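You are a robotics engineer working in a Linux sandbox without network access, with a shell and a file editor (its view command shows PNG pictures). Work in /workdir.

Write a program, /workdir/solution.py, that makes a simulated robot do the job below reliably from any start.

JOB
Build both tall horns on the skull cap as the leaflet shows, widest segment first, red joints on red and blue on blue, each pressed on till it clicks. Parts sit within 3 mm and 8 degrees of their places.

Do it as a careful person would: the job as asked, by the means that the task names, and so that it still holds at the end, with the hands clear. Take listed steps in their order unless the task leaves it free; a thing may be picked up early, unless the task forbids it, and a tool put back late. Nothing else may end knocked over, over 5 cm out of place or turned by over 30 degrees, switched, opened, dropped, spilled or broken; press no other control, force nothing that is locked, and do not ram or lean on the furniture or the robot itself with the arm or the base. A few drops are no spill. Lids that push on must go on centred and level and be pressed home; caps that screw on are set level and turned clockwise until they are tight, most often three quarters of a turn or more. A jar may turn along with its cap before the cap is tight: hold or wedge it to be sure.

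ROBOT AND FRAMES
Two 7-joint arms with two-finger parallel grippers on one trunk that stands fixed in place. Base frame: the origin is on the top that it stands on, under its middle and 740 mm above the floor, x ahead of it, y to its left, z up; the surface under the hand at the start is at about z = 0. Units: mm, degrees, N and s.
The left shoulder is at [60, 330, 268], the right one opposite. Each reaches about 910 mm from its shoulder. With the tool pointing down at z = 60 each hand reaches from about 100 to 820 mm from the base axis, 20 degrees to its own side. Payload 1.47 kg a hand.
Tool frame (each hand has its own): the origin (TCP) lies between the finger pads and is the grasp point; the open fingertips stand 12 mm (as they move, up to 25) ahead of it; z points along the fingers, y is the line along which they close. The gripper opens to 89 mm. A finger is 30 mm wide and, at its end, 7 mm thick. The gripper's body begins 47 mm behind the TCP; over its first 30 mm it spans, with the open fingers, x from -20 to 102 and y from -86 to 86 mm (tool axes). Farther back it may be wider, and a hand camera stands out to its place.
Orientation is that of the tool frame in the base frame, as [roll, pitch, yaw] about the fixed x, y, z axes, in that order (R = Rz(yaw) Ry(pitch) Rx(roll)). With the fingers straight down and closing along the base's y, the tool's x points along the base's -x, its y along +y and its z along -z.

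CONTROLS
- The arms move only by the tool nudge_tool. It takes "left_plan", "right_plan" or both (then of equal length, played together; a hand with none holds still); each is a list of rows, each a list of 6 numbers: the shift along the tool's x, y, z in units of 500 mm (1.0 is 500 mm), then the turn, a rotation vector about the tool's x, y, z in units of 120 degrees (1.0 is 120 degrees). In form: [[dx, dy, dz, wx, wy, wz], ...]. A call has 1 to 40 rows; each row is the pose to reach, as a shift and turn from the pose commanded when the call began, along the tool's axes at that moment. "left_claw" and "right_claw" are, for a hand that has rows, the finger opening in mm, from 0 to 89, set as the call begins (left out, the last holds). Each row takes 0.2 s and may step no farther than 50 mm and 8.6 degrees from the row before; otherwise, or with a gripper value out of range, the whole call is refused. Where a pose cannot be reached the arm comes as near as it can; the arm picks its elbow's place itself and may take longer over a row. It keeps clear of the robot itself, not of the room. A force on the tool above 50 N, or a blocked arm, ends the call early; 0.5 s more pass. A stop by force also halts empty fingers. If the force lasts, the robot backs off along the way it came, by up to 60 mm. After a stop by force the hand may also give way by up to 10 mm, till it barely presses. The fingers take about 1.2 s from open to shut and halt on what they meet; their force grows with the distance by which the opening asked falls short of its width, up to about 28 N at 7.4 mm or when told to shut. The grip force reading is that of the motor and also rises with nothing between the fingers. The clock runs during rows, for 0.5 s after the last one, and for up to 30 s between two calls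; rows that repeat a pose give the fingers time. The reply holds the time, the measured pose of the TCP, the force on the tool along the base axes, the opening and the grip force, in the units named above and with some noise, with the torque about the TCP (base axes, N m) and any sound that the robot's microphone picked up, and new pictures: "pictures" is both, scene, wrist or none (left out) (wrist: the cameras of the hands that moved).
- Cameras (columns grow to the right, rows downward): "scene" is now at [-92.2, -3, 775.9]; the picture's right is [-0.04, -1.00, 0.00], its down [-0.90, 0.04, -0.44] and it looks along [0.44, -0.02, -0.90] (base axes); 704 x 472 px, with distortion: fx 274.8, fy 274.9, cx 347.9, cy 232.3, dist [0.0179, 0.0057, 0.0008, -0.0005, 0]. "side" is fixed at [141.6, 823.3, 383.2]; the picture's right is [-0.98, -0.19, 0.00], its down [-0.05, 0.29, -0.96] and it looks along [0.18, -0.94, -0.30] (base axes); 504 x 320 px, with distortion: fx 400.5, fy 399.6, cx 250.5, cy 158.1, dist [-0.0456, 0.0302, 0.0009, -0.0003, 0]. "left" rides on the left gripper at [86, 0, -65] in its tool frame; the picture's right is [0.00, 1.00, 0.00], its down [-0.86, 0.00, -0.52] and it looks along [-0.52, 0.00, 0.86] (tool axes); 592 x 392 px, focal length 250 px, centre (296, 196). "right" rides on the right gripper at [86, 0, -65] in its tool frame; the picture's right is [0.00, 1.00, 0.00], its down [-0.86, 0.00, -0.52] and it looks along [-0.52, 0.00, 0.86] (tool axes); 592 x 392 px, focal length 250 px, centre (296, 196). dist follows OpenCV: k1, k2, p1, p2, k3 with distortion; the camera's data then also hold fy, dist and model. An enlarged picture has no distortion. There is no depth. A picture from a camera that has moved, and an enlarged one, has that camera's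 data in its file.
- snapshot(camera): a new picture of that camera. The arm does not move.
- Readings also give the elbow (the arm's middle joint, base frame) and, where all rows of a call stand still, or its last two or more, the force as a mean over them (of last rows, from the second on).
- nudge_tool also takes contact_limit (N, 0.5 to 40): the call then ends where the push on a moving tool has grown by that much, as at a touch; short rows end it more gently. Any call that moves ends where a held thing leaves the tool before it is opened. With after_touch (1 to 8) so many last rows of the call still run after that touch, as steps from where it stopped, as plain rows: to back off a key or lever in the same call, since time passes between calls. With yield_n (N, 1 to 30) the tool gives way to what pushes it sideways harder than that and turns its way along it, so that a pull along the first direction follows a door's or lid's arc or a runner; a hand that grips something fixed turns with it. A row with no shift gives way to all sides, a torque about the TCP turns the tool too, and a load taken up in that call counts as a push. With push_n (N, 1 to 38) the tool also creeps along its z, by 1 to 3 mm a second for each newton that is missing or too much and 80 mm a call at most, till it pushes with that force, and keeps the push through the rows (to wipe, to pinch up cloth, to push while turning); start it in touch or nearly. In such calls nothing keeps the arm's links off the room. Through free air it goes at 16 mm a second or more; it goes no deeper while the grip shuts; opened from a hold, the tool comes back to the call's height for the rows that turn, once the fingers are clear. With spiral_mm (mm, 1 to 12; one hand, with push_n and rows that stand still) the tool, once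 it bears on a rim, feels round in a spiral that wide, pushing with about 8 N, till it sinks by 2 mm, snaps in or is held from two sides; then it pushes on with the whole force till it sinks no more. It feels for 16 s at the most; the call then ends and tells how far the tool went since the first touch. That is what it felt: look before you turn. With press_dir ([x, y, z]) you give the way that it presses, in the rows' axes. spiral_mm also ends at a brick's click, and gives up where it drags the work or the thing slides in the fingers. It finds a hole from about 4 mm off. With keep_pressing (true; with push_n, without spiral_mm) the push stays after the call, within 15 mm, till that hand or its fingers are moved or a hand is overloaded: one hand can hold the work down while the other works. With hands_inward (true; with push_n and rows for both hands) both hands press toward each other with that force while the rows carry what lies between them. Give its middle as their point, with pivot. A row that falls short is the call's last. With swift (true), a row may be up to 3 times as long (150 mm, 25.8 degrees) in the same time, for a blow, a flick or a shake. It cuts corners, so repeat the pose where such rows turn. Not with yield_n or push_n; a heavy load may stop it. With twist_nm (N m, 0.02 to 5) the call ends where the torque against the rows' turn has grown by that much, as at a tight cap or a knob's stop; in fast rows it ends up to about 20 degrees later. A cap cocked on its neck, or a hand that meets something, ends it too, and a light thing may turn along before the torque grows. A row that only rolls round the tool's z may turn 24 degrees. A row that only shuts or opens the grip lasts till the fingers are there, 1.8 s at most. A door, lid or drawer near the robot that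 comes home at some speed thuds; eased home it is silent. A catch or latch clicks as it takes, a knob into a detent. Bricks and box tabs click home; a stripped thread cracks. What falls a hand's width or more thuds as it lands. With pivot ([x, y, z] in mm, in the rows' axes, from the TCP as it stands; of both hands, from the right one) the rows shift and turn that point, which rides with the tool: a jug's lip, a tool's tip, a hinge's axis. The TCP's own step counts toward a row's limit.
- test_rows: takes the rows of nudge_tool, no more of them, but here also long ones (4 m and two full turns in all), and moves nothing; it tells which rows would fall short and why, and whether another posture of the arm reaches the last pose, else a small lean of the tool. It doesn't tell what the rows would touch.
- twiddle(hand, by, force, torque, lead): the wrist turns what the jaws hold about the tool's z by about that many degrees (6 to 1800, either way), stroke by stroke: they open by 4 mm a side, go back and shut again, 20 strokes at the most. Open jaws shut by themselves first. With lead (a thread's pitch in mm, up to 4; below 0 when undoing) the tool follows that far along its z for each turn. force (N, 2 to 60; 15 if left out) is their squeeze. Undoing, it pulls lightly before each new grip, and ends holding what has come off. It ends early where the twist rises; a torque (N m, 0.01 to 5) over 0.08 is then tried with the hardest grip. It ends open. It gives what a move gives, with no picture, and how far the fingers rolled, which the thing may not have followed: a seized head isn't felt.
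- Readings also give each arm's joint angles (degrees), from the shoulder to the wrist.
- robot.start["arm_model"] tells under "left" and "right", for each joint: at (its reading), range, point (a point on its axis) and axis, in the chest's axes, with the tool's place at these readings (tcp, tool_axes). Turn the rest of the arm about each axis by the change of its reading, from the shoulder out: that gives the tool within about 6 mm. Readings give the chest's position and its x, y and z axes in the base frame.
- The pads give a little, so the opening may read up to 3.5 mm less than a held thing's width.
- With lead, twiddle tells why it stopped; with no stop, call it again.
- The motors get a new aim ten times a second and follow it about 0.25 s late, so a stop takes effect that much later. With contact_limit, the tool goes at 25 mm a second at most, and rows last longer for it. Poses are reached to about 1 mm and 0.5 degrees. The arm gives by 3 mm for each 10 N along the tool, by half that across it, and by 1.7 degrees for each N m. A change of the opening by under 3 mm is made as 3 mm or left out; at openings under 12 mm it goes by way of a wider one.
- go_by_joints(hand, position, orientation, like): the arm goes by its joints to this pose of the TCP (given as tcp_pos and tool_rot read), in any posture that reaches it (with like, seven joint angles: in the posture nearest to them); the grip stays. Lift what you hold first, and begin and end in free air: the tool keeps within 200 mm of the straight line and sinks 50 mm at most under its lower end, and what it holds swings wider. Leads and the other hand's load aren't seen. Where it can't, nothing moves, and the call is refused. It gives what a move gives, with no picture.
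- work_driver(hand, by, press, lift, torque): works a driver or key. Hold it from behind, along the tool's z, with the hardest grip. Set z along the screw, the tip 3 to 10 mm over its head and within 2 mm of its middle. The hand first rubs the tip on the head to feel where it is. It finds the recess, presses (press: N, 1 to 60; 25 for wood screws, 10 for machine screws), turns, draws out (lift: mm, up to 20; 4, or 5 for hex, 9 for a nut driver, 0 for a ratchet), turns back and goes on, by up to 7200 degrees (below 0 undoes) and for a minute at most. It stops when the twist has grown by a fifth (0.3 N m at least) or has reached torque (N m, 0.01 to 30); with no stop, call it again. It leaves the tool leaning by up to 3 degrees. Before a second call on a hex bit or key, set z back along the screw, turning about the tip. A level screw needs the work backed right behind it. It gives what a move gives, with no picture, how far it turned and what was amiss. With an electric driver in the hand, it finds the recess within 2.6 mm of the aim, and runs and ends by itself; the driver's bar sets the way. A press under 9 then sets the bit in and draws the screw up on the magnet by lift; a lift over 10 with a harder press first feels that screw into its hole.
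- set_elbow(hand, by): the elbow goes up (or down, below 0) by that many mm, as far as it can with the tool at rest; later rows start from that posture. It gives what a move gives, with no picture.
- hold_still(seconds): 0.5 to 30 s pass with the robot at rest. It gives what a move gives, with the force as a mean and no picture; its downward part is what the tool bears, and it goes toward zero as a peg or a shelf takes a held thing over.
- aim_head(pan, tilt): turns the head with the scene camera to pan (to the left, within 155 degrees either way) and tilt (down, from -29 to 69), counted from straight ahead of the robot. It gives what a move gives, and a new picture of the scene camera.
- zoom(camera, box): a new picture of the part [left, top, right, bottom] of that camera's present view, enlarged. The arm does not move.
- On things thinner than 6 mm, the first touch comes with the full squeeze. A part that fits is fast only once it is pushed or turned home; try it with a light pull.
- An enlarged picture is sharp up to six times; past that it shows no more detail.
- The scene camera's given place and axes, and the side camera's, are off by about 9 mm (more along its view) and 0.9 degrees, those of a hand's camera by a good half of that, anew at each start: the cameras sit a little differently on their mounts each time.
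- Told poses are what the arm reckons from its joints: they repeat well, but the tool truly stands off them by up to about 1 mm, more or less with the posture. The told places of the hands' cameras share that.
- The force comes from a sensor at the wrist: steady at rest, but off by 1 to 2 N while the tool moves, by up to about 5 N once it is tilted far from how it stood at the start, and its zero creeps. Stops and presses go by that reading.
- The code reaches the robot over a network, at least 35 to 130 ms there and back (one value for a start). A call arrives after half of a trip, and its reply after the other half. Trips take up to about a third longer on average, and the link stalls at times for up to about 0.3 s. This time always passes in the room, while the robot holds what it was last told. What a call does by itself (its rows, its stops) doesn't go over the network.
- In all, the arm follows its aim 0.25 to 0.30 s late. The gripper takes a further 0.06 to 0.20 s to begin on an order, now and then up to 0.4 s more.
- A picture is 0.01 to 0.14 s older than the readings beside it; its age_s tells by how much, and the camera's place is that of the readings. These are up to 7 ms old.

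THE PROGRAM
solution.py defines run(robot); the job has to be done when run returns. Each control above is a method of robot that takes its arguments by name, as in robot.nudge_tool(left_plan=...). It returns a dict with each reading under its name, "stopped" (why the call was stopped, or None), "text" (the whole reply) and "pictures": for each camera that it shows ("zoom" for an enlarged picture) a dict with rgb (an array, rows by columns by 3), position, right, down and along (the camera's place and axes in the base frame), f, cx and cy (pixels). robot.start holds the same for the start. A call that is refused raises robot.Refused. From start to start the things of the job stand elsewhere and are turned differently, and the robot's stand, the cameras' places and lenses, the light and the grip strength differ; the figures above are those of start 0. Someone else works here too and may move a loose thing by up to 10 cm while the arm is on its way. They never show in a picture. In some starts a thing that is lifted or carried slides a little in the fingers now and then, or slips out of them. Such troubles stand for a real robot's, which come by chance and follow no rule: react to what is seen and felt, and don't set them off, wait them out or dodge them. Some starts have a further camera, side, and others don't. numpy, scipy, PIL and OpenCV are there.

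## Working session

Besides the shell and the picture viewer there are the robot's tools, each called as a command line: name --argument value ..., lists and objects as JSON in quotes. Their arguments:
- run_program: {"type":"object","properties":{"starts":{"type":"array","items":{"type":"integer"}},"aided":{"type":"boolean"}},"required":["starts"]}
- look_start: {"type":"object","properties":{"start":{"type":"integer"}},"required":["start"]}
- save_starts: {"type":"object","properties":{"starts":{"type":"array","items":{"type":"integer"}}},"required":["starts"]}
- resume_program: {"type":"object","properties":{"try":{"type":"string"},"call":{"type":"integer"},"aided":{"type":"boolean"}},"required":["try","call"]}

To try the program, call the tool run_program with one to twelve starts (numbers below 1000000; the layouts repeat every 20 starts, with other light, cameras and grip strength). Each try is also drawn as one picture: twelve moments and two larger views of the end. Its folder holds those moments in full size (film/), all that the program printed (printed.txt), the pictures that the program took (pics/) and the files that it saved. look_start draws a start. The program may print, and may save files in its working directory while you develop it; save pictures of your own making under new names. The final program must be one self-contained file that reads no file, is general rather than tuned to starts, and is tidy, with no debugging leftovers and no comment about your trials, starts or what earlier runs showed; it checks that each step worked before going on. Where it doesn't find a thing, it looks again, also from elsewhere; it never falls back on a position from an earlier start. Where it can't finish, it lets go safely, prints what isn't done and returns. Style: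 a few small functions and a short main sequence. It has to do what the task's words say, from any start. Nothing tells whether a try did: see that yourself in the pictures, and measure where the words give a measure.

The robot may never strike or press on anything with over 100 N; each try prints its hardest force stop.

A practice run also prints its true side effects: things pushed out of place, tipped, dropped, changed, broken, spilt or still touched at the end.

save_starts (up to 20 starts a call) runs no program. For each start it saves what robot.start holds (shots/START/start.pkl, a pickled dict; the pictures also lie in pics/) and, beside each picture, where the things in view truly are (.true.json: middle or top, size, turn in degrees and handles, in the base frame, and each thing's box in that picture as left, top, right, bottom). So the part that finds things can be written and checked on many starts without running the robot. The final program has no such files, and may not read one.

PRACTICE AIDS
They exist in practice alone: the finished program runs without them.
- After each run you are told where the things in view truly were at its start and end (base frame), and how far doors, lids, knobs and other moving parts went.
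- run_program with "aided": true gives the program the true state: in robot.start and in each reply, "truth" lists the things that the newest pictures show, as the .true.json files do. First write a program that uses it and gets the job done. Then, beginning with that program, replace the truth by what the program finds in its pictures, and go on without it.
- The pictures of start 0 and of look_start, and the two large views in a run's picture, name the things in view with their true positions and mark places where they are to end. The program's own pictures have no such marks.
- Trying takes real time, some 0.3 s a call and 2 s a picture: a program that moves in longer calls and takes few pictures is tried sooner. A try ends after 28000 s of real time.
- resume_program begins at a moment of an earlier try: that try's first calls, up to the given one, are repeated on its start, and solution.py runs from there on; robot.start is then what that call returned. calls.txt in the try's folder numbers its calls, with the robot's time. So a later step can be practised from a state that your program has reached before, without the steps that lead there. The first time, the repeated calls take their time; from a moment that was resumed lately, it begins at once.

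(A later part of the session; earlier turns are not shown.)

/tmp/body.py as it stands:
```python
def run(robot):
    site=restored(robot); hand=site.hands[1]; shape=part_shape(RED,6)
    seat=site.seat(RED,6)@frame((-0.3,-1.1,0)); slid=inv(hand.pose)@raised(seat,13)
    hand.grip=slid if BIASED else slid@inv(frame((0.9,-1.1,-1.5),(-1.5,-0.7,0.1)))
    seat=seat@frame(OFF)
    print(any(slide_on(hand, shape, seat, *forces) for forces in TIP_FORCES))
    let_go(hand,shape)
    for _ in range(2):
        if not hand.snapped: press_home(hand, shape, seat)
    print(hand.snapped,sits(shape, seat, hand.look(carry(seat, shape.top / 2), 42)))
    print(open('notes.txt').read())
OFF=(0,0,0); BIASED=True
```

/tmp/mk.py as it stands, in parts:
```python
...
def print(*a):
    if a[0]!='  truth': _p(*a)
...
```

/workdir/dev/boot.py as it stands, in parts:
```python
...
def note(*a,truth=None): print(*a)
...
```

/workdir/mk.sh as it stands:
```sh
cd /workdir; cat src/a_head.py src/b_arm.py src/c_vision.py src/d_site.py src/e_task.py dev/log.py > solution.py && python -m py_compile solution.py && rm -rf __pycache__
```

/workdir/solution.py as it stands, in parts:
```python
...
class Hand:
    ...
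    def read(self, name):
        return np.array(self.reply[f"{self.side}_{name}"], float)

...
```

View /workdir/runs/077_start341/film.png

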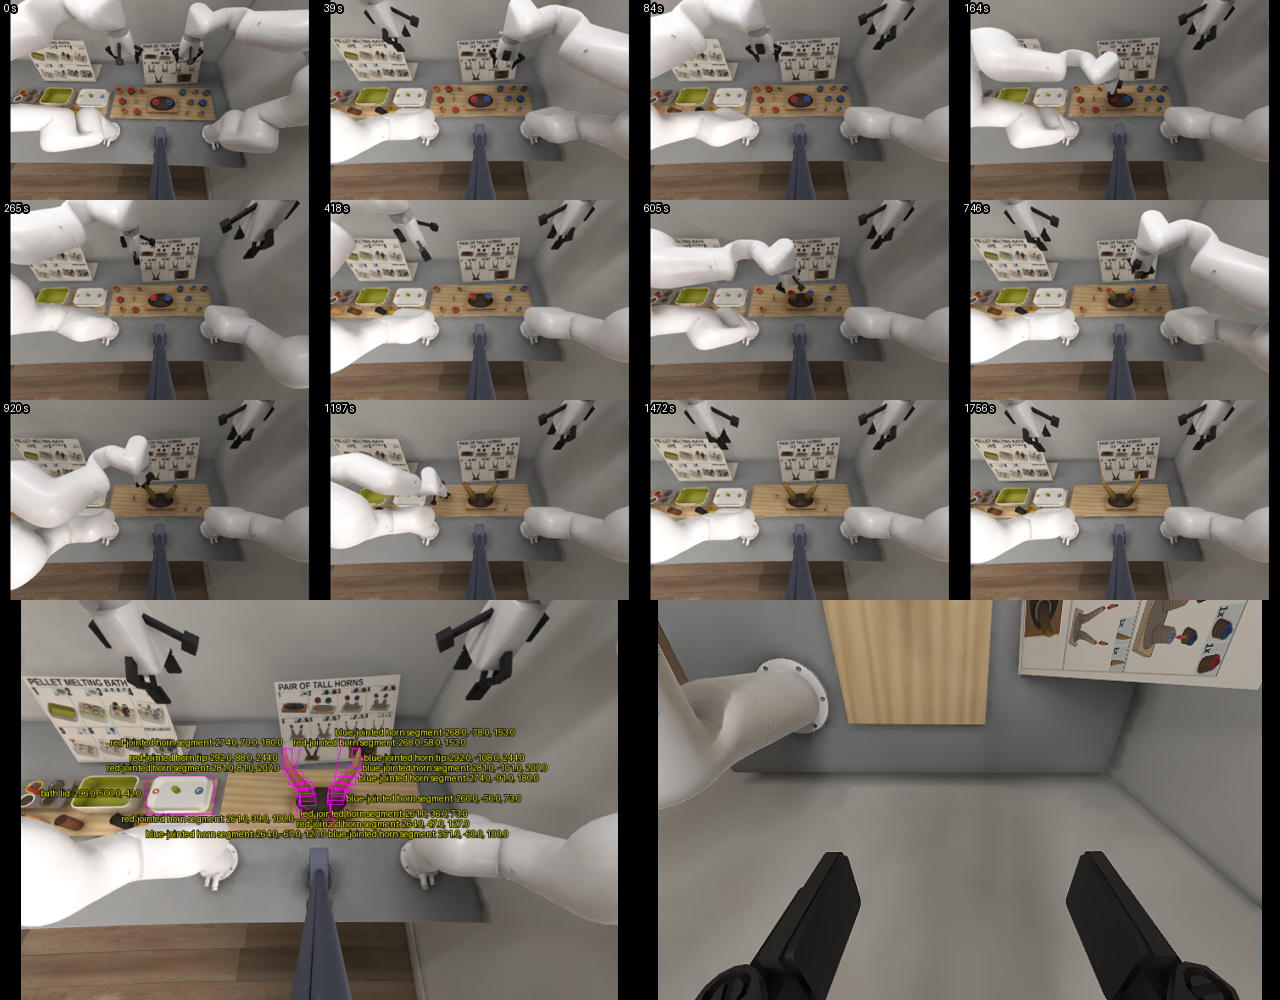

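run_program --starts '[343,344,345,346,347,348,349,350,351,352]'

```text
start 343: the program ran to its end; ended at 1237 s after 863 calls; force stops 0; side effects: none; picture: runs/078_start343/film.png
truly, at the start (base frame, mm): red-jointed horn segment middle [365.0, 230.0, 27.0], turned -81.0 degrees; red-jointed horn segment middle [274.0, 281.0, 27.0], turned -62.0 degrees; red-jointed horn segment middle [194.0, 164.0, 27.0], turned -71.0 degrees; red-jointed horn segment middle [363.0, 319.0, 26.0], turned -109.0 degrees; red-jointed horn segment middle [195.0, 254.0, 26.0], turned -104.0 degrees; red-jointed horn segment middle [361.0, 144.0, 26.0], turned -64.0 degrees; red-jointed horn tip middle [283.0, 183.0, 36.0], turned -125.0 degrees; blue-jointed horn segment middle [275.0, -300.0, 27.0], turned -68.0 degrees; blue-jointed horn segment middle [361.0, -161.0, 27.0], turned -69.0 degrees; blue-jointed horn segment middle [361.0, -339.0, 27.0], turned -92.0 degrees; blue-jointed horn segment middle [278.0, -210.0, 26.0], turned -104.0 degrees; blue-jointed horn segment middle [366.0, -255.0, 26.0], turned -106.0 degrees; blue-jointed horn segment middle [193.0, -274.0, 26.0], turned -107.0 degrees; blue-jointed horn tip middle [200.0, -181.0, 36.0], turned -94.0 degrees; tall horn leaflet middle [535.0, -26.0, 133.0], turned -87.0 degrees; skull cap middle [260.0, -10.0, 37.0], turned -90.0 degrees
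truly, at the end (base frame, mm): red-jointed horn segment middle [260.0, 36.0, 73.0], turned -90.0 degrees; red-jointed horn segment middle [261.0, 39.0, 100.0], turned -90.0 degrees; red-jointed horn segment middle [264.0, 46.0, 127.0], turned -90.0 degrees; red-jointed horn segment middle [268.0, 57.0, 153.0], turned -90.0 degrees; red-jointed horn segment middle [274.0, 70.0, 180.0], turned -90.0 degrees; red-jointed horn segment middle [281.0, 81.0, 207.0], turned -90.0 degrees; red-jointed horn tip middle [291.0, 88.0, 244.0], turned -91.0 degrees; blue-jointed horn segment middle [260.0, -56.0, 73.0], turned -91.0 degrees; blue-jointed horn segment middle [261.0, -60.0, 100.0], turned -91.0 degrees; blue-jointed horn segment middle [264.0, -67.0, 127.0], turned -91.0 degrees; blue-jointed horn segment middle [268.0, -78.0, 153.0], turned -90.0 degrees; blue-jointed horn segment middle [274.0, -91.0, 180.0], turned -90.0 degrees; blue-jointed horn segment middle [281.0, -101.0, 207.0], turned -90.0 degrees; blue-jointed horn tip middle [291.0, -108.0, 244.0], turned -90.0 degrees; bath lid middle [296.0, 500.0, 42.0], turned -90.0 degrees
red segment 6: it is not where it was seen; beginning anew
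Every part that was built on has clicked and sits in its place.
Not done: nothing

start 344: the program ran to its end; ended at 1101 s after 804 calls; force stops 0; side effects: none; picture: runs/078_start344/film.png
truly, at the start (base frame, mm): red-jointed horn segment middle [365.0, 230.0, 27.0], turned -81.0 degrees; red-jointed horn segment middle [274.0, 281.0, 27.0], turned -62.0 degrees; red-jointed horn segment middle [194.0, 164.0, 27.0], turned -71.0 degrees; red-jointed horn segment middle [363.0, 320.0, 26.0], turned -109.0 degrees; red-jointed horn segment middle [195.0, 254.0, 26.0], turned -104.0 degrees; red-jointed horn segment middle [361.0, 144.0, 26.0], turned -64.0 degrees; red-jointed horn tip middle [283.0, 183.0, 36.0], turned -125.0 degrees; blue-jointed horn segment middle [275.0, -300.0, 27.0], turned -67.0 degrees; blue-jointed horn segment middle [361.0, -161.0, 27.0], turned -69.0 degrees; blue-jointed horn segment middle [361.0, -339.0, 27.0], turned -92.0 degrees; blue-jointed horn segment middle [278.0, -210.0, 26.0], turned -104.0 degrees; blue-jointed horn segment middle [366.0, -255.0, 26.0], turned -105.0 degrees; blue-jointed horn segment middle [194.0, -274.0, 26.0], turned -107.0 degrees; blue-jointed horn tip middle [200.0, -181.0, 36.0], turned -94.0 degrees; tall horn leaflet middle [546.0, 111.0, 133.0], turned -93.0 degrees; skull cap middle [260.0, -10.0, 37.0], turned -90.0 degrees
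truly, at the end (base frame, mm): red-jointed horn segment middle [261.0, 36.0, 73.0], turned -90.0 degrees; red-jointed horn segment middle [262.0, 40.0, 100.0], turned -91.0 degrees; red-jointed horn segment middle [265.0, 47.0, 127.0], turned -91.0 degrees; red-jointed horn segment middle [269.0, 58.0, 153.0], turned -90.0 degrees; red-jointed horn segment middle [275.0, 70.0, 180.0], turned -91.0 degrees; red-jointed horn segment middle [282.0, 81.0, 207.0], turned -90.0 degrees; red-jointed horn tip middle [293.0, 88.0, 244.0], turned -90.0 degrees; blue-jointed horn segment middle [261.0, -56.0, 73.0], turned -91.0 degrees; blue-jointed horn segment middle [261.0, -59.0, 100.0], turned -92.0 degrees; blue-jointed horn segment middle [264.0, -67.0, 127.0], turned -90.0 degrees; blue-jointed horn segment middle [268.0, -78.0, 153.0], turned -91.0 degrees; blue-jointed horn segment middle [274.0, -90.0, 180.0], turned -90.0 degrees; blue-jointed horn segment middle [281.0, -101.0, 207.0], turned -90.0 degrees; blue-jointed horn tip middle [291.0, -108.0, 244.0], turned -90.0 degrees; bath lid middle [296.0, 500.0, 42.0], turned -90.0 degrees
Every part that was built on has clicked and sits in its place.
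Not done: nothing

start 345: the program ran to its end; ended at 1154 s after 823 calls; force stops 0; side effects: none; picture: runs/078_start345/film.png
truly, at the start (base frame, mm): red-jointed horn segment middle [365.0, 230.0, 27.0], turned -81.0 degrees; red-jointed horn segment middle [274.0, 281.0, 27.0], turned -62.0 degrees; red-jointed horn segment middle [194.0, 164.0, 27.0], turned -71.0 degrees; red-jointed horn segment middle [363.0, 320.0, 26.0], turned -109.0 degrees; red-jointed horn segment middle [195.0, 254.0, 26.0], turned -104.0 degrees; red-jointed horn segment middle [361.0, 144.0, 26.0], turned -64.0 degrees; red-jointed horn tip middle [283.0, 183.0, 36.0], turned -125.0 degrees; blue-jointed horn segment middle [275.0, -300.0, 27.0], turned -67.0 degrees; blue-jointed horn segment middle [361.0, -161.0, 27.0], turned -69.0 degrees; blue-jointed horn segment middle [361.0, -339.0, 27.0], turned -92.0 degrees; blue-jointed horn segment middle [278.0, -210.0, 26.0], turned -104.0 degrees; blue-jointed horn segment middle [366.0, -255.0, 26.0], turned -105.0 degrees; blue-jointed horn segment middle [194.0, -274.0, 26.0], turned -107.0 degrees; blue-jointed horn tip middle [200.0, -181.0, 36.0], turned -94.0 degrees; tall horn leaflet middle [559.0, 46.0, 133.0], turned -90.0 degrees; skull cap middle [260.0, -10.0, 37.0], turned -90.0 degrees
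truly, at the end (base frame, mm): red-jointed horn segment middle [261.0, 36.0, 73.0], turned -90.0 degrees; red-jointed horn segment middle [261.0, 39.0, 100.0], turned -89.0 degrees; red-jointed horn segment middle [264.0, 47.0, 127.0], turned -90.0 degrees; red-jointed horn segment middle [269.0, 57.0, 153.0], turned -90.0 degrees; red-jointed horn segment middle [274.0, 70.0, 180.0], turned -90.0 degrees; red-jointed horn segment middle [281.0, 80.0, 207.0], turned -90.0 degrees; red-jointed horn tip middle [292.0, 87.0, 244.0], turned -91.0 degrees; blue-jointed horn segment middle [261.0, -56.0, 73.0], turned -91.0 degrees; blue-jointed horn segment middle [261.0, -60.0, 100.0], turned -91.0 degrees; blue-jointed horn segment middle [264.0, -67.0, 127.0], turned -91.0 degrees; blue-jointed horn segment middle [268.0, -78.0, 153.0], turned -91.0 degrees; blue-jointed horn segment middle [274.0, -91.0, 180.0], turned -90.0 degrees; blue-jointed horn segment middle [281.0, -101.0, 207.0], turned -90.0 degrees; blue-jointed horn tip middle [292.0, -108.0, 244.0], turned -90.0 degrees; bath lid middle [296.0, 500.0, 42.0], turned -90.0 degrees
Every part that was built on has clicked and sits in its place.
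Not done: nothing

start 346: the program ran to its end; ended at 1067 s after 772 calls; force stops 0; side effects: none; picture: runs/078_start346/film.png
truly, at the start (base frame, mm): red-jointed horn segment middle [365.0, 230.0, 27.0], turned -81.0 degrees; red-jointed horn segment middle [274.0, 281.0, 27.0], turned -62.0 degrees; red-jointed horn segment middle [194.0, 164.0, 27.0], turned -71.0 degrees; red-jointed horn segment middle [363.0, 320.0, 26.0], turned -109.0 degrees; red-jointed horn segment middle [195.0, 254.0, 26.0], turned -104.0 degrees; red-jointed horn segment middle [361.0, 144.0, 26.0], turned -64.0 degrees; red-jointed horn tip middle [283.0, 183.0, 36.0], turned -125.0 degrees; blue-jointed horn segment middle [275.0, -300.0, 27.0], turned -67.0 degrees; blue-jointed horn segment middle [361.0, -161.0, 27.0], turned -69.0 degrees; blue-jointed horn segment middle [361.0, -339.0, 27.0], turned -92.0 degrees; blue-jointed horn segment middle [278.0, -210.0, 26.0], turned -104.0 degrees; blue-jointed horn segment middle [366.0, -255.0, 26.0], turned -105.0 degrees; blue-jointed horn segment middle [194.0, -274.0, 26.0], turned -107.0 degrees; blue-jointed horn tip middle [200.0, -181.0, 36.0], turned -94.0 degrees; tall horn leaflet middle [540.0, 82.0, 133.0], turned -90.0 degrees; skull cap middle [260.0, -10.0, 37.0], turned -90.0 degrees
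truly, at the end (base frame, mm): red-jointed horn segment middle [261.0, 36.0, 73.0], turned -89.0 degrees; red-jointed horn segment middle [261.0, 40.0, 100.0], turned -87.0 degrees; red-jointed horn segment middle [264.0, 47.0, 127.0], turned -90.0 degrees; red-jointed horn segment middle [268.0, 58.0, 153.0], turned -90.0 degrees; red-jointed horn segment middle [274.0, 70.0, 180.0], turned -91.0 degrees; red-jointed horn segment middle [281.0, 81.0, 207.0], turned -91.0 degrees; red-jointed horn tip middle [292.0, 88.0, 244.0], turned -90.0 degrees; blue-jointed horn segment middle [260.0, -56.0, 73.0], turned -92.0 degrees; blue-jointed horn segment middle [261.0, -60.0, 100.0], turned -92.0 degrees; blue-jointed horn segment middle [264.0, -67.0, 127.0], turned -92.0 degrees; blue-jointed horn segment middle [268.0, -78.0, 153.0], turned -90.0 degrees; blue-jointed horn segment middle [273.0, -90.0, 180.0], turned -91.0 degrees; blue-jointed horn segment middle [280.0, -101.0, 207.0], turned -89.0 degrees; blue-jointed horn tip middle [291.0, -108.0, 244.0], turned -90.0 degrees; bath lid middle [296.0, 500.0, 42.0], turned -90.0 degrees
Every part that was built on has clicked and sits in its place.
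Not done: nothing

start 347: the program ran to its end; ended at 1230 s after 882 calls; force stops 0; side effects: none; picture: runs/078_start347/film.png
truly, at the start (base frame, mm): red-jointed horn segment middle [415.0, 130.0, 27.0], turned -81.0 degrees; red-jointed horn segment middle [324.0, 181.0, 27.0], turned -62.0 degrees; red-jointed horn segment middle [244.0, 64.0, 27.0], turned -71.0 degrees; red-jointed horn segment middle [413.0, 220.0, 26.0], turned -109.0 degrees; red-jointed horn segment middle [245.0, 154.0, 26.0], turned -104.0 degrees; red-jointed horn segment middle [411.0, 44.0, 26.0], turned -64.0 degrees; red-jointed horn tip middle [333.0, 83.0, 36.0], turned -125.0 degrees; blue-jointed horn segment middle [325.0, -400.0, 27.0], turned -67.0 degrees; blue-jointed horn segment middle [411.0, -261.0, 27.0], turned -69.0 degrees; blue-jointed horn segment middle [411.0, -439.0, 27.0], turned -92.0 degrees; blue-jointed horn segment middle [328.0, -310.0, 26.0], turned -104.0 degrees; blue-jointed horn segment middle [416.0, -355.0, 26.0], turned -105.0 degrees; blue-jointed horn segment middle [244.0, -374.0, 26.0], turned -107.0 degrees; blue-jointed horn tip middle [250.0, -281.0, 36.0], turned -94.0 degrees; skull cap middle [310.0, -110.0, 37.0], turned -90.0 degrees; tall horn board middle [330.0, -110.0, 5.0], turned -90.0 degrees
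truly, at the end (base frame, mm): red-jointed horn segment middle [311.0, -64.0, 73.0], turned -90.0 degrees; red-jointed horn segment middle [311.0, -61.0, 100.0], turned -90.0 degrees; red-jointed horn segment middle [314.0, -53.0, 127.0], turned -90.0 degrees; red-jointed horn segment middle [318.0, -42.0, 153.0], turned -90.0 degrees; red-jointed horn segment middle [324.0, -30.0, 180.0], turned -90.0 degrees; red-jointed horn segment middle [331.0, -19.0, 207.0], turned -90.0 degrees; red-jointed horn tip middle [342.0, -12.0, 244.0], turned -89.0 degrees; blue-jointed horn segment middle [311.0, -156.0, 73.0], turned -91.0 degrees; blue-jointed horn segment middle [311.0, -160.0, 100.0], turned -92.0 degrees; blue-jointed horn segment middle [314.0, -167.0, 127.0], turned -90.0 degrees; blue-jointed horn segment middle [318.0, -178.0, 153.0], turned -90.0 degrees; blue-jointed horn segment middle [324.0, -190.0, 180.0], turned -91.0 degrees; blue-jointed horn segment middle [331.0, -201.0, 207.0], turned -89.0 degrees; blue-jointed horn tip middle [341.0, -208.0, 244.0], turned -89.0 degrees; bath lid middle [346.0, 400.0, 42.0], turned -90.0 degrees; white pellet cup middle [235.0, 410.0, 39.0], turned -90.0 degrees
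red tip: it is not where it was seen; beginning anew
Every part that was built on has clicked and sits in its place.
Not done: nothing

start 348: the program ran to its end; ended at 1182 s after 810 calls; force stops 0; side effects: none; picture: runs/078_start348/film.png
truly, at the start (base frame, mm): red-jointed horn segment middle [415.0, 180.0, 27.0], turned -81.0 degrees; red-jointed horn segment middle [324.0, 231.0, 27.0], turned -62.0 degrees; red-jointed horn segment middle [244.0, 114.0, 27.0], turned -71.0 degrees; red-jointed horn segment middle [413.0, 269.0, 26.0], turned -109.0 degrees; red-jointed horn segment middle [245.0, 204.0, 26.0], turned -104.0 degrees; red-jointed horn segment middle [411.0, 94.0, 26.0], turned -64.0 degrees; red-jointed horn tip middle [333.0, 133.0, 36.0], turned -125.0 degrees; blue-jointed horn segment middle [325.0, -350.0, 27.0], turned -68.0 degrees; blue-jointed horn segment middle [411.0, -211.0, 27.0], turned -69.0 degrees; blue-jointed horn segment middle [411.0, -389.0, 27.0], turned -92.0 degrees; blue-jointed horn segment middle [328.0, -260.0, 26.0], turned -104.0 degrees; blue-jointed horn segment middle [416.0, -305.0, 26.0], turned -106.0 degrees; blue-jointed horn segment middle [243.0, -324.0, 26.0], turned -107.0 degrees; blue-jointed horn tip middle [250.0, -231.0, 36.0], turned -94.0 degrees; tall horn leaflet middle [592.0, 14.0, 133.0], turned -91.0 degrees; skull cap middle [310.0, -60.0, 37.0], turned -90.0 degrees
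truly, at the end (base frame, mm): red-jointed horn segment middle [311.0, -14.0, 73.0], turned -90.0 degrees; red-jointed horn segment middle [312.0, -10.0, 100.0], turned -88.0 degrees; red-jointed horn segment middle [314.0, -3.0, 127.0], turned -90.0 degrees; red-jointed horn segment middle [319.0, 8.0, 153.0], turned -90.0 degrees; red-jointed horn segment middle [325.0, 20.0, 180.0], turned -90.0 degrees; red-jointed horn segment middle [332.0, 31.0, 207.0], turned -90.0 degrees; red-jointed horn tip middle [343.0, 37.0, 244.0], turned -90.0 degrees; blue-jointed horn segment middle [311.0, -106.0, 73.0], turned -90.0 degrees; blue-jointed horn segment middle [312.0, -109.0, 100.0], turned -90.0 degrees; blue-jointed horn segment middle [314.0, -117.0, 127.0], turned -90.0 degrees; blue-jointed horn segment middle [319.0, -128.0, 153.0], turned -90.0 degrees; blue-jointed horn segment middle [325.0, -140.0, 180.0], turned -90.0 degrees; blue-jointed horn segment middle [332.0, -151.0, 207.0], turned -89.0 degrees; blue-jointed horn tip middle [343.0, -157.0, 244.0], turned -89.0 degrees; bath lid middle [346.0, 450.0, 42.0], turned -90.0 degrees; white pellet cup middle [235.0, 460.0, 39.0], turned -90.0 degrees
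Every part that was built on has clicked and sits in its place.
Not done: nothing

start 349: the program ran to its end; ended at 1078 s after 792 calls; force stops 0; side effects: none; picture: runs/078_start349/film.png
truly, at the start (base frame, mm): red-jointed horn segment middle [365.0, 230.0, 27.0], turned -81.0 degrees; red-jointed horn segment middle [274.0, 281.0, 27.0], turned -62.0 degrees; red-jointed horn segment middle [194.0, 164.0, 27.0], turned -71.0 degrees; red-jointed horn segment middle [363.0, 320.0, 26.0], turned -109.0 degrees; red-jointed horn segment middle [195.0, 254.0, 26.0], turned -104.0 degrees; red-jointed horn segment middle [361.0, 144.0, 26.0], turned -64.0 degrees; red-jointed horn tip middle [283.0, 183.0, 36.0], turned -125.0 degrees; blue-jointed horn segment middle [275.0, -300.0, 27.0], turned -67.0 degrees; blue-jointed horn segment middle [361.0, -161.0, 27.0], turned -69.0 degrees; blue-jointed horn segment middle [361.0, -339.0, 27.0], turned -92.0 degrees; blue-jointed horn segment middle [278.0, -210.0, 26.0], turned -104.0 degrees; blue-jointed horn segment middle [366.0, -255.0, 26.0], turned -105.0 degrees; blue-jointed horn segment middle [194.0, -274.0, 26.0], turned -107.0 degrees; blue-jointed horn tip middle [200.0, -181.0, 36.0], turned -94.0 degrees; tall horn leaflet middle [543.0, 51.0, 133.0], turned -86.0 degrees; skull cap middle [260.0, -10.0, 37.0], turned -90.0 degrees
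truly, at the end (base frame, mm): red-jointed horn segment middle [261.0, 36.0, 73.0], turned -90.0 degrees; red-jointed horn segment middle [262.0, 39.0, 100.0], turned -88.0 degrees; red-jointed horn segment middle [264.0, 47.0, 127.0], turned -89.0 degrees; red-jointed horn segment middle [268.0, 57.0, 153.0], turned -90.0 degrees; red-jointed horn segment middle [274.0, 70.0, 180.0], turned -92.0 degrees; red-jointed horn segment middle [281.0, 80.0, 207.0], turned -89.0 degrees; red-jointed horn tip middle [293.0, 87.0, 244.0], turned -89.0 degrees; blue-jointed horn segment middle [261.0, -56.0, 73.0], turned -91.0 degrees; blue-jointed horn segment middle [262.0, -60.0, 100.0], turned -92.0 degrees; blue-jointed horn segment middle [264.0, -67.0, 127.0], turned -90.0 degrees; blue-jointed horn segment middle [269.0, -78.0, 153.0], turned -89.0 degrees; blue-jointed horn segment middle [275.0, -90.0, 180.0], turned -89.0 degrees; blue-jointed horn segment middle [282.0, -101.0, 207.0], turned -90.0 degrees; blue-jointed horn tip middle [292.0, -108.0, 244.0], turned -90.0 degrees; bath lid middle [296.0, 500.0, 42.0], turned -90.0 degrees
Every part that was built on has clicked and sits in its place.
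Not done: nothing

start 350: the program ran to its end; ended at 1114 s after 798 calls; force stops 1, the hardest at 50 N; side effects: none; picture: runs/078_start350/film.png
truly, at the start (base frame, mm): red-jointed horn segment middle [365.0, 230.0, 27.0], turned -81.0 degrees; red-jointed horn segment middle [274.0, 281.0, 27.0], turned -62.0 degrees; red-jointed horn segment middle [194.0, 164.0, 27.0], turned -71.0 degrees; red-jointed horn segment middle [363.0, 320.0, 26.0], turned -109.0 degrees; red-jointed horn segment middle [195.0, 254.0, 26.0], turned -104.0 degrees; red-jointed horn segment middle [361.0, 144.0, 26.0], turned -64.0 degrees; red-jointed horn tip middle [283.0, 183.0, 36.0], turned -125.0 degrees; blue-jointed horn segment middle [275.0, -300.0, 27.0], turned -67.0 degrees; blue-jointed horn segment middle [361.0, -161.0, 27.0], turned -69.0 degrees; blue-jointed horn segment middle [361.0, -339.0, 27.0], turned -92.0 degrees; blue-jointed horn segment middle [278.0, -210.0, 26.0], turned -104.0 degrees; blue-jointed horn segment middle [366.0, -255.0, 26.0], turned -105.0 degrees; blue-jointed horn segment middle [194.0, -274.0, 26.0], turned -107.0 degrees; blue-jointed horn tip middle [200.0, -181.0, 36.0], turned -94.0 degrees; tall horn leaflet middle [536.0, -78.0, 133.0], turned -89.0 degrees; skull cap middle [260.0, -10.0, 37.0], turned -90.0 degrees
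truly, at the end (base frame, mm): red-jointed horn segment middle [260.0, 36.0, 73.0], turned -89.0 degrees; red-jointed horn segment middle [261.0, 39.0, 100.0], turned -89.0 degrees; red-jointed horn segment middle [264.0, 46.0, 127.0], turned -90.0 degrees; red-jointed horn segment middle [268.0, 57.0, 153.0], turned -90.0 degrees; red-jointed horn segment middle [274.0, 70.0, 180.0], turned -90.0 degrees; red-jointed horn segment middle [281.0, 81.0, 207.0], turned -90.0 degrees; red-jointed horn tip middle [292.0, 87.0, 244.0], turned -91.0 degrees; blue-jointed horn segment middle [261.0, -57.0, 73.0], turned -90.0 degrees; blue-jointed horn segment middle [261.0, -60.0, 100.0], turned -91.0 degrees; blue-jointed horn segment middle [264.0, -67.0, 127.0], turned -90.0 degrees; blue-jointed horn segment middle [268.0, -78.0, 153.0], turned -90.0 degrees; blue-jointed horn segment middle [274.0, -91.0, 180.0], turned -90.0 degrees; blue-jointed horn segment middle [281.0, -101.0, 207.0], turned -90.0 degrees; blue-jointed horn tip middle [292.0, -108.0, 244.0], turned -89.0 degrees; bath lid middle [296.0, 500.0, 42.0], turned -90.0 degrees
Every part that was built on has clicked and sits in its place.
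Not done: nothing

start 351: the program ran to its end; ended at 1194 s after 850 calls; force stops 0; side effects: none; picture: runs/078_start351/film.png
truly, at the start (base frame, mm): red-jointed horn segment middle [365.0, 230.0, 27.0], turned -81.0 degrees; red-jointed horn segment middle [274.0, 281.0, 27.0], turned -62.0 degrees; red-jointed horn segment middle [194.0, 164.0, 27.0], turned -71.0 degrees; red-jointed horn segment middle [363.0, 320.0, 26.0], turned -109.0 degrees; red-jointed horn segment middle [195.0, 254.0, 26.0], turned -104.0 degrees; red-jointed horn segment middle [361.0, 144.0, 26.0], turned -64.0 degrees; red-jointed horn tip middle [283.0, 183.0, 36.0], turned -125.0 degrees; blue-jointed horn segment middle [275.0, -300.0, 27.0], turned -67.0 degrees; blue-jointed horn segment middle [361.0, -161.0, 27.0], turned -69.0 degrees; blue-jointed horn segment middle [361.0, -339.0, 27.0], turned -92.0 degrees; blue-jointed horn segment middle [278.0, -210.0, 26.0], turned -104.0 degrees; blue-jointed horn segment middle [366.0, -255.0, 26.0], turned -105.0 degrees; blue-jointed horn segment middle [194.0, -274.0, 26.0], turned -107.0 degrees; blue-jointed horn tip middle [200.0, -181.0, 36.0], turned -94.0 degrees; tall horn leaflet middle [528.0, -86.0, 133.0], turned -90.0 degrees; skull cap middle [260.0, -10.0, 37.0], turned -90.0 degrees
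truly, at the end (base frame, mm): red-jointed horn segment middle [261.0, 36.0, 73.0], turned -91.0 degrees; red-jointed horn segment middle [261.0, 40.0, 100.0], turned -90.0 degrees; red-jointed horn segment middle [264.0, 47.0, 127.0], turned -90.0 degrees; red-jointed horn segment middle [268.0, 58.0, 153.0], turned -89.0 degrees; red-jointed horn segment middle [274.0, 70.0, 180.0], turned -91.0 degrees; red-jointed horn segment middle [281.0, 81.0, 207.0], turned -90.0 degrees; red-jointed horn tip middle [292.0, 88.0, 244.0], turned -91.0 degrees; blue-jointed horn segment middle [260.0, -56.0, 73.0], turned -91.0 degrees; blue-jointed horn segment middle [261.0, -59.0, 100.0], turned -91.0 degrees; blue-jointed horn segment middle [264.0, -67.0, 127.0], turned -89.0 degrees; blue-jointed horn segment middle [268.0, -78.0, 153.0], turned -90.0 degrees; blue-jointed horn segment middle [274.0, -90.0, 180.0], turned -91.0 degrees; blue-jointed horn segment middle [281.0, -101.0, 207.0], turned -90.0 degrees; blue-jointed horn tip middle [292.0, -108.0, 244.0], turned -90.0 degrees; bath lid middle [296.0, 500.0, 42.0], turned -90.0 degrees
red segment 1: it is not where it was seen; beginning anew
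Every part that was built on has clicked and sits in its place.
Not done: nothing

start 352: the program ran to its end; ended at 1260 s after 865 calls; force stops 0; side effects: none; picture: runs/078_start352/film.png
truly, at the start (base frame, mm): red-jointed horn segment middle [365.0, 230.0, 27.0], turned -81.0 degrees; red-jointed horn segment middle [274.0, 281.0, 27.0], turned -62.0 degrees; red-jointed horn segment middle [194.0, 164.0, 27.0], turned -71.0 degrees; red-jointed horn segment middle [363.0, 319.0, 26.0], turned -109.0 degrees; red-jointed horn segment middle [195.0, 254.0, 26.0], turned -104.0 degrees; red-jointed horn segment middle [361.0, 144.0, 26.0], turned -64.0 degrees; red-jointed horn tip middle [283.0, 183.0, 36.0], turned -125.0 degrees; blue-jointed horn segment middle [275.0, -300.0, 27.0], turned -68.0 degrees; blue-jointed horn segment middle [361.0, -161.0, 27.0], turned -69.0 degrees; blue-jointed horn segment middle [361.0, -339.0, 27.0], turned -92.0 degrees; blue-jointed horn segment middle [278.0, -210.0, 26.0], turned -104.0 degrees; blue-jointed horn segment middle [366.0, -255.0, 26.0], turned -106.0 degrees; blue-jointed horn segment middle [193.0, -274.0, 26.0], turned -107.0 degrees; blue-jointed horn tip middle [200.0, -181.0, 36.0], turned -94.0 degrees; tall horn leaflet middle [536.0, 8.0, 133.0], turned -87.0 degrees; skull cap middle [260.0, -10.0, 37.0], turned -90.0 degrees
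truly, at the end (base frame, mm): red-jointed horn segment middle [261.0, 35.0, 73.0], turned -90.0 degrees; red-jointed horn segment middle [261.0, 39.0, 100.0], turned -89.0 degrees; red-jointed horn segment middle [264.0, 46.0, 127.0], turned -89.0 degrees; red-jointed horn segment middle [268.0, 57.0, 153.0], turned -89.0 degrees; red-jointed horn segment middle [274.0, 70.0, 180.0], turned -89.0 degrees; red-jointed horn segment middle [281.0, 80.0, 207.0], turned -89.0 degrees; red-jointed horn tip middle [293.0, 87.0, 244.0], turned -90.0 degrees; blue-jointed horn segment middle [261.0, -57.0, 73.0], turned -91.0 degrees; blue-jointed horn segment middle [262.0, -60.0, 100.0], turned -92.0 degrees; blue-jointed horn segment middle [264.0, -68.0, 127.0], turned -90.0 degrees; blue-jointed horn segment middle [269.0, -78.0, 153.0], turned -91.0 degrees; blue-jointed horn segment middle [274.0, -91.0, 180.0], turned -89.0 degrees; blue-jointed horn segment middle [282.0, -102.0, 207.0], turned -89.0 degrees; blue-jointed horn tip middle [292.0, -109.0, 244.0], turned -90.0 degrees; bath lid middle [296.0, 500.0, 42.0], turned -90.0 degrees
blue segment 2: it is not where it was seen; beginning anew
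Every part that was built on has clicked and sits in its place.
Not done: nothing
```

```bash
cd /workdir; cmp solution.py runs/078_start350/solution.py && echo same; ls runs/078_start350 runs/078_start350/film; cat runs/078_start350/printed.txt; awk '{$1="";$2="";$3="";print}' runs/078_start350/calls.txt | sort | uniq -c; grep -n -i "stop\|force" runs/078_start350/calls.txt | head -20; cat dev/resume.py | head -30; cat dev/tipx.sh
```

```text
same
runs/078_start350:
calls.txt
film
film.png
pics
printed.txt
solution.py

runs/078_start350/film:
00_0s.png
01_29s.png
02_76s.png
03_113s.png
04_169s.png
05_261s.png
06_375s.png
07_579s.png
08_679s.png
09_796s.png
10_979s.png
11_1114s.png
Every part that was built on has clicked and sits in its place.
Not done: nothing
      1    aim_head
    240    go_by_joints
    362    nudge_tool
    195    zoom
"""usage: python dev/resume.py RUN CALL RED BLUE body.py -> solution.py that restores the site's state"""
import sys,os
exec(open('/workdir/dev/boot.py').read())
run_,call,red,blue,body=sys.argv[1:6]
run0=os.environ.get("CAL",run_); D=load(run0); folder=glob.glob(f"/workdir/runs/{run0}*")[0]
names={}
for l in open(folder+'/log.txt'):
    p=l.split()
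    if len(p)>3 and p[1]=='zoom': names[int(p[0])]=p[3].strip("',")
mounts={}
for n,z in D.items():
    if names[n]!='scene' and norm(place(z['camera'])-[86,0,-65])<15: mounts[names[n]]=z['camera'].tolist()
corr=[z['camera'].tolist() for n,z in D.items() if names[n]=='scene' and n<=int(call)][-1]
import re
l=[l for l in open(folder+'/notes.txt') if '] cap [' in l][-1]
v=[float(x) for x in re.findall(r'-?\d+\.?\d*',l.split('cap')[1])]
state=f'''
def restored(robot):
    s=Site.__new__(Site); s.robot,s.room=robot,Room()
    r,l=s.hands=[Hand(robot,k,s.room) for k in ('right','left')]; r.other,l.other=l,r
    M={mounts}
    for h in s.hands: h.mount=np.array(M[h.side])
    data=robot.aim_head(pan=0,tilt=64)["pictures"]["scene"]
    camera=np.r_[np.transpose([data[key] for key in ("right", "down", "along", "position")]), [[0, 0, 0, 1]]]
    s.head,s.correction=Picture(data,camera),np.array({corr})
    s.cap=upright({v[:3]},{v[3]}); s.board={v[2]}-46; s.built={{RED:{red},BLUE:{blue}}}; s.tried=Counter(); s.vacated=None; s.taken_up=set(); s.centre=s.cap
    s.room.far=s.cap[0,3]+157; s.room.widen(s.cap[1,3]+np.array([-325,330]),128); s.room.things={{}}; s.note_horns()
    return s
'''
src=''.join(open(f'/workdir/src/{f}.py').read() for f in ('a_head','b_arm','c_vision','d_site','e_task'))
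# usage: tipx.sh RUN CALL RED BLUE body "params"
cd /workdir; (cat dev/$5.py; echo "$6") > /tmp/body.py; python dev/resume.py $1 $2 $3 $4 /tmp/body.py
```

View /workdir/runs/078_start350/film.png

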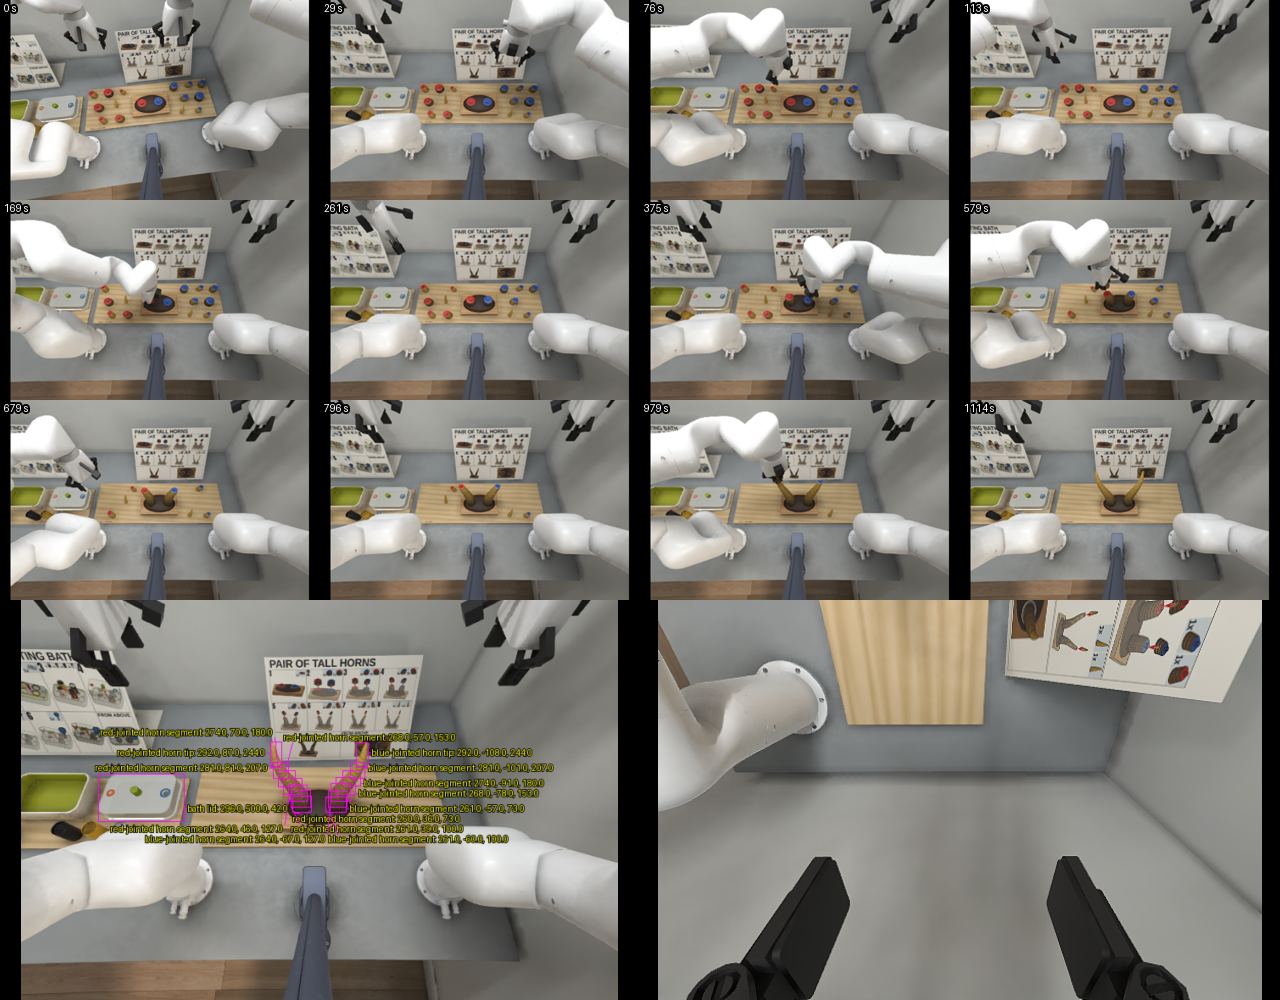

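```bash
cd /workdir; cp solution.py /tmp/final_solution.py; sh mk.sh; wc -l solution.py /tmp/final_solution.py
```

```text
  1361 solution.py
  1285 /tmp/final_solution.py
  2646 total
```

resume_program --try "078_start350" --call 1

```text
start 350: the program ran to its end; ended at 1149 s after 822 calls; force stops 0; side effects: none; picture: runs/079_start350/film.png
truly, at the start (base frame, mm): red-jointed horn segment middle [365.0, 230.0, 27.0], turned -81.0 degrees; red-jointed horn segment middle [274.0, 281.0, 27.0], turned -62.0 degrees; red-jointed horn segment middle [194.0, 164.0, 27.0], turned -71.0 degrees; red-jointed horn segment middle [363.0, 320.0, 26.0], turned -109.0 degrees; red-jointed horn segment middle [195.0, 254.0, 26.0], turned -104.0 degrees; red-jointed horn segment middle [361.0, 144.0, 26.0], turned -64.0 degrees; red-jointed horn tip middle [283.0, 183.0, 36.0], turned -125.0 degrees; blue-jointed horn segment middle [275.0, -300.0, 27.0], turned -67.0 degrees; blue-jointed horn segment middle [361.0, -161.0, 27.0], turned -69.0 degrees; blue-jointed horn segment middle [361.0, -339.0, 27.0], turned -92.0 degrees; blue-jointed horn segment middle [278.0, -210.0, 26.0], turned -104.0 degrees; blue-jointed horn segment middle [366.0, -255.0, 26.0], turned -105.0 degrees; blue-jointed horn segment middle [194.0, -274.0, 26.0], turned -107.0 degrees; blue-jointed horn tip middle [200.0, -181.0, 36.0], turned -94.0 degrees; tall horn leaflet middle [536.0, -78.0, 133.0], turned -89.0 degrees; skull cap middle [260.0, -10.0, 37.0], turned -90.0 degrees
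truly, at the end (base frame, mm): red-jointed horn segment middle [260.0, 36.0, 73.0], turned -90.0 degrees; red-jointed horn segment middle [261.0, 39.0, 100.0], turned -89.0 degrees; red-jointed horn segment middle [264.0, 46.0, 127.0], turned -91.0 degrees; red-jointed horn segment middle [268.0, 57.0, 153.0], turned -90.0 degrees; red-jointed horn segment middle [274.0, 70.0, 180.0], turned -91.0 degrees; red-jointed horn segment middle [281.0, 80.0, 207.0], turned -90.0 degrees; red-jointed horn tip middle [292.0, 87.0, 244.0], turned -90.0 degrees; blue-jointed horn segment middle [260.0, -56.0, 73.0], turned -91.0 degrees; blue-jointed horn segment middle [261.0, -60.0, 100.0], turned -91.0 degrees; blue-jointed horn segment middle [264.0, -67.0, 127.0], turned -90.0 degrees; blue-jointed horn segment middle [268.0, -78.0, 153.0], turned -90.0 degrees; blue-jointed horn segment middle [274.0, -90.0, 180.0], turned -90.0 degrees; blue-jointed horn segment middle [281.0, -101.0, 207.0], turned -90.0 degrees; blue-jointed horn tip middle [291.0, -108.0, 244.0], turned -89.0 degrees; bath lid middle [296.0, 500.0, 42.0], turned -90.0 degrees
Every part that was built on has clicked and sits in its place.
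Not done: nothing
calls 822 clock 1149.4
```

```bash
cd /workdir; cp /tmp/final_solution.py solution.py; for d in runs/077_start* runs/078_start*; do cmp -s solution.py $d/solution.py && echo -n "same " || echo -n "DIFFERENT:$d "; done; echo; grep -c "note(\|truth\|pickle\|open(" solution.py; python -c "import ast;ast.parse(open('solution.py').read());print('parses')"
python - <<'EOF'
import re,numpy as np
rows=[]
for l in open('/workdir/runs/079_start350/log.txt'):
    m=re.search(r'^(\d+) (\w+) .*-> ([\d.]+) (\[.*?\]).* F (\[.*?\])',l)
    if m: rows.append((round(float(np.linalg.norm(eval(m[5]))),1),int(m[1]),m[2],m[4],m[5]))
for r in sorted(rows,reverse=True)[:8]: print(r)
EOF
grep -n "SNAP\|pressed\|EVENT\|PART" runs/079_start350/notes.txt | cut -c1-120 | head -70
echo; cat runs/077_start*/printed.txt runs/078_start*/printed.txt | grep -v "^Every" | sed 's/^.*: it/it/' | sort | uniq -c; grep -l "not where" runs/07[78]_start*/printed.txt | wc -l; grep -l "slipped" runs/07[78]_start*/printed.txt
```

```text
same same same same same same same same same same same same same same same same same same same same 
0
parses
(31.8, 742, 'nudge_tool', '[310.6, 95.7, 293.3]', '[10.2, 4.8, 29.7]')
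(30.9, 741, 'nudge_tool', '[311.9, 95.9, 295.1]', '[13.2, 2.7, 27.8]')
(29.2, 740, 'nudge_tool', '[312.3, 94.8, 295.6]', '[12.9, 2.1, 26.1]')
(27.7, 151, 'nudge_tool', '[260.1, 36.4, 82.9]', '[-3.7, 4.5, 27.1]')
(27.3, 343, 'nudge_tool', '[260.5, 42.0, 142.6]', '[-4.2, 7.0, 26.0]')
(27.0, 150, 'nudge_tool', '[260.5, 36.3, 84.1]', '[-4.9, 5.1, 26.1]')
(26.8, 252, 'nudge_tool', '[267.1, 45.0, 117.6]', '[-3.6, 3.5, 26.3]')
(26.2, 739, 'nudge_tool', '[312.4, 94.8, 296.0]', '[11.1, 2.1, 23.6]')
10:[111] PART 0 -1 
25:[151] SNAP between [-4.9, 5.1, 26.1] [-3.7, 4.5, 27.1]
26:[152] pressed [-0.3  0.1 -0.4] True 
28:[155] PART 0 1 
43:[201] SNAP between [-5.9, 9.4, 21.8] [-4.5, 6.8, 21.7]
44:[202] pressed [ 0.4  0.4  0. ] True 
46:[205] PART 1 -1 
61:[252] SNAP between [-4.5, 4.8, 25.3] [-3.6, 3.5, 26.3]
62:[253] pressed [-1.2 -0.3 -0.3] True 
64:[256] PART 1 1 
79:[294] SNAP between [-6.7, -10.4, 21.9] [-5.7, -7.1, 22.4]
80:[295] pressed [ 0.3  0.2  0.4] True 
82:[298] PART 2 -1 
97:[344] SNAP between [-4.2, 7.0, 26.0] [-2.1, 4.7, 24.7]
98:[345] pressed [ 0.2 -0.3 -0. ] True 
100:[348] PART 2 1 
115:[390] SNAP between [-0.3, -0.6, 1.6] [-7.2, -8.2, 20.7]
116:[391] pressed [-0.1 -0.2  0.3] True 
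118:[394] PART 3 -1 
133:[430] SNAP between [-6.6, 8.3, 20.5] [-5.4, 4.9, 20.5]
134:[431] pressed [ 0.1 -0.5 -0.2] True 
136:[434] PART 3 1 
151:[475] SNAP between [-3.8, -6.6, 22.2] [-4.1, -4.6, 23.6]
152:[476] pressed [ 0.9  0.6  0.6] True 
154:[479] PART 4 -1 
169:[523] SNAP between [-6.9, 4.9, 20.3] [-4.5, 5.4, 22.0]
170:[524] pressed [ 0.1 -0.2  0.1] True 
172:[527] PART 4 1 
187:[572] SNAP between [-7.6, -7.3, 20.9] [-5.4, -4.9, 21.5]
188:[573] pressed [ 0.   0.   0.4] True 
190:[576] PART 5 -1 
205:[615] SNAP between [-4.0, 4.6, 20.1] [-4.8, 3.5, 22.0]
206:[616] pressed [ 0.2 -0.2 -0.6] True 
208:[619] PART 5 1 
223:[661] SNAP between [-1.2, -0.8, 1.8] [-3.9, -6.2, 21.1]
224:[662] pressed [ 0.7  0.6  0.2] True 
226:[665] PART 6 -1 
241:[709] pressed [-0.3 -1.1  6. ] False 
249:[725] pressed [ 0.2 -0.3  4.7] False 
253:[742] SNAP between [13.2, 2.7, 27.8] [10.2, 4.8, 29.7]
254:[743] pressed home [ 1.1  0.6 -0.7] True 
256:[746] PART 6 1 
271:[802] pressed [ 0.5 -0.2  3.8] False 
275:[815] SNAP between [9.7, -2.8, 20.0] [7.1, -3.2, 20.1]
276:[816] pressed home [ 1.4 -0.6 -1. ] True 

     20 Not done: nothing
      8 it is not where it was seen; beginning anew
      4 it slipped out of the fingers; beginning anew
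8
runs/077_start335/printed.txt
runs/077_start341/printed.txt
```

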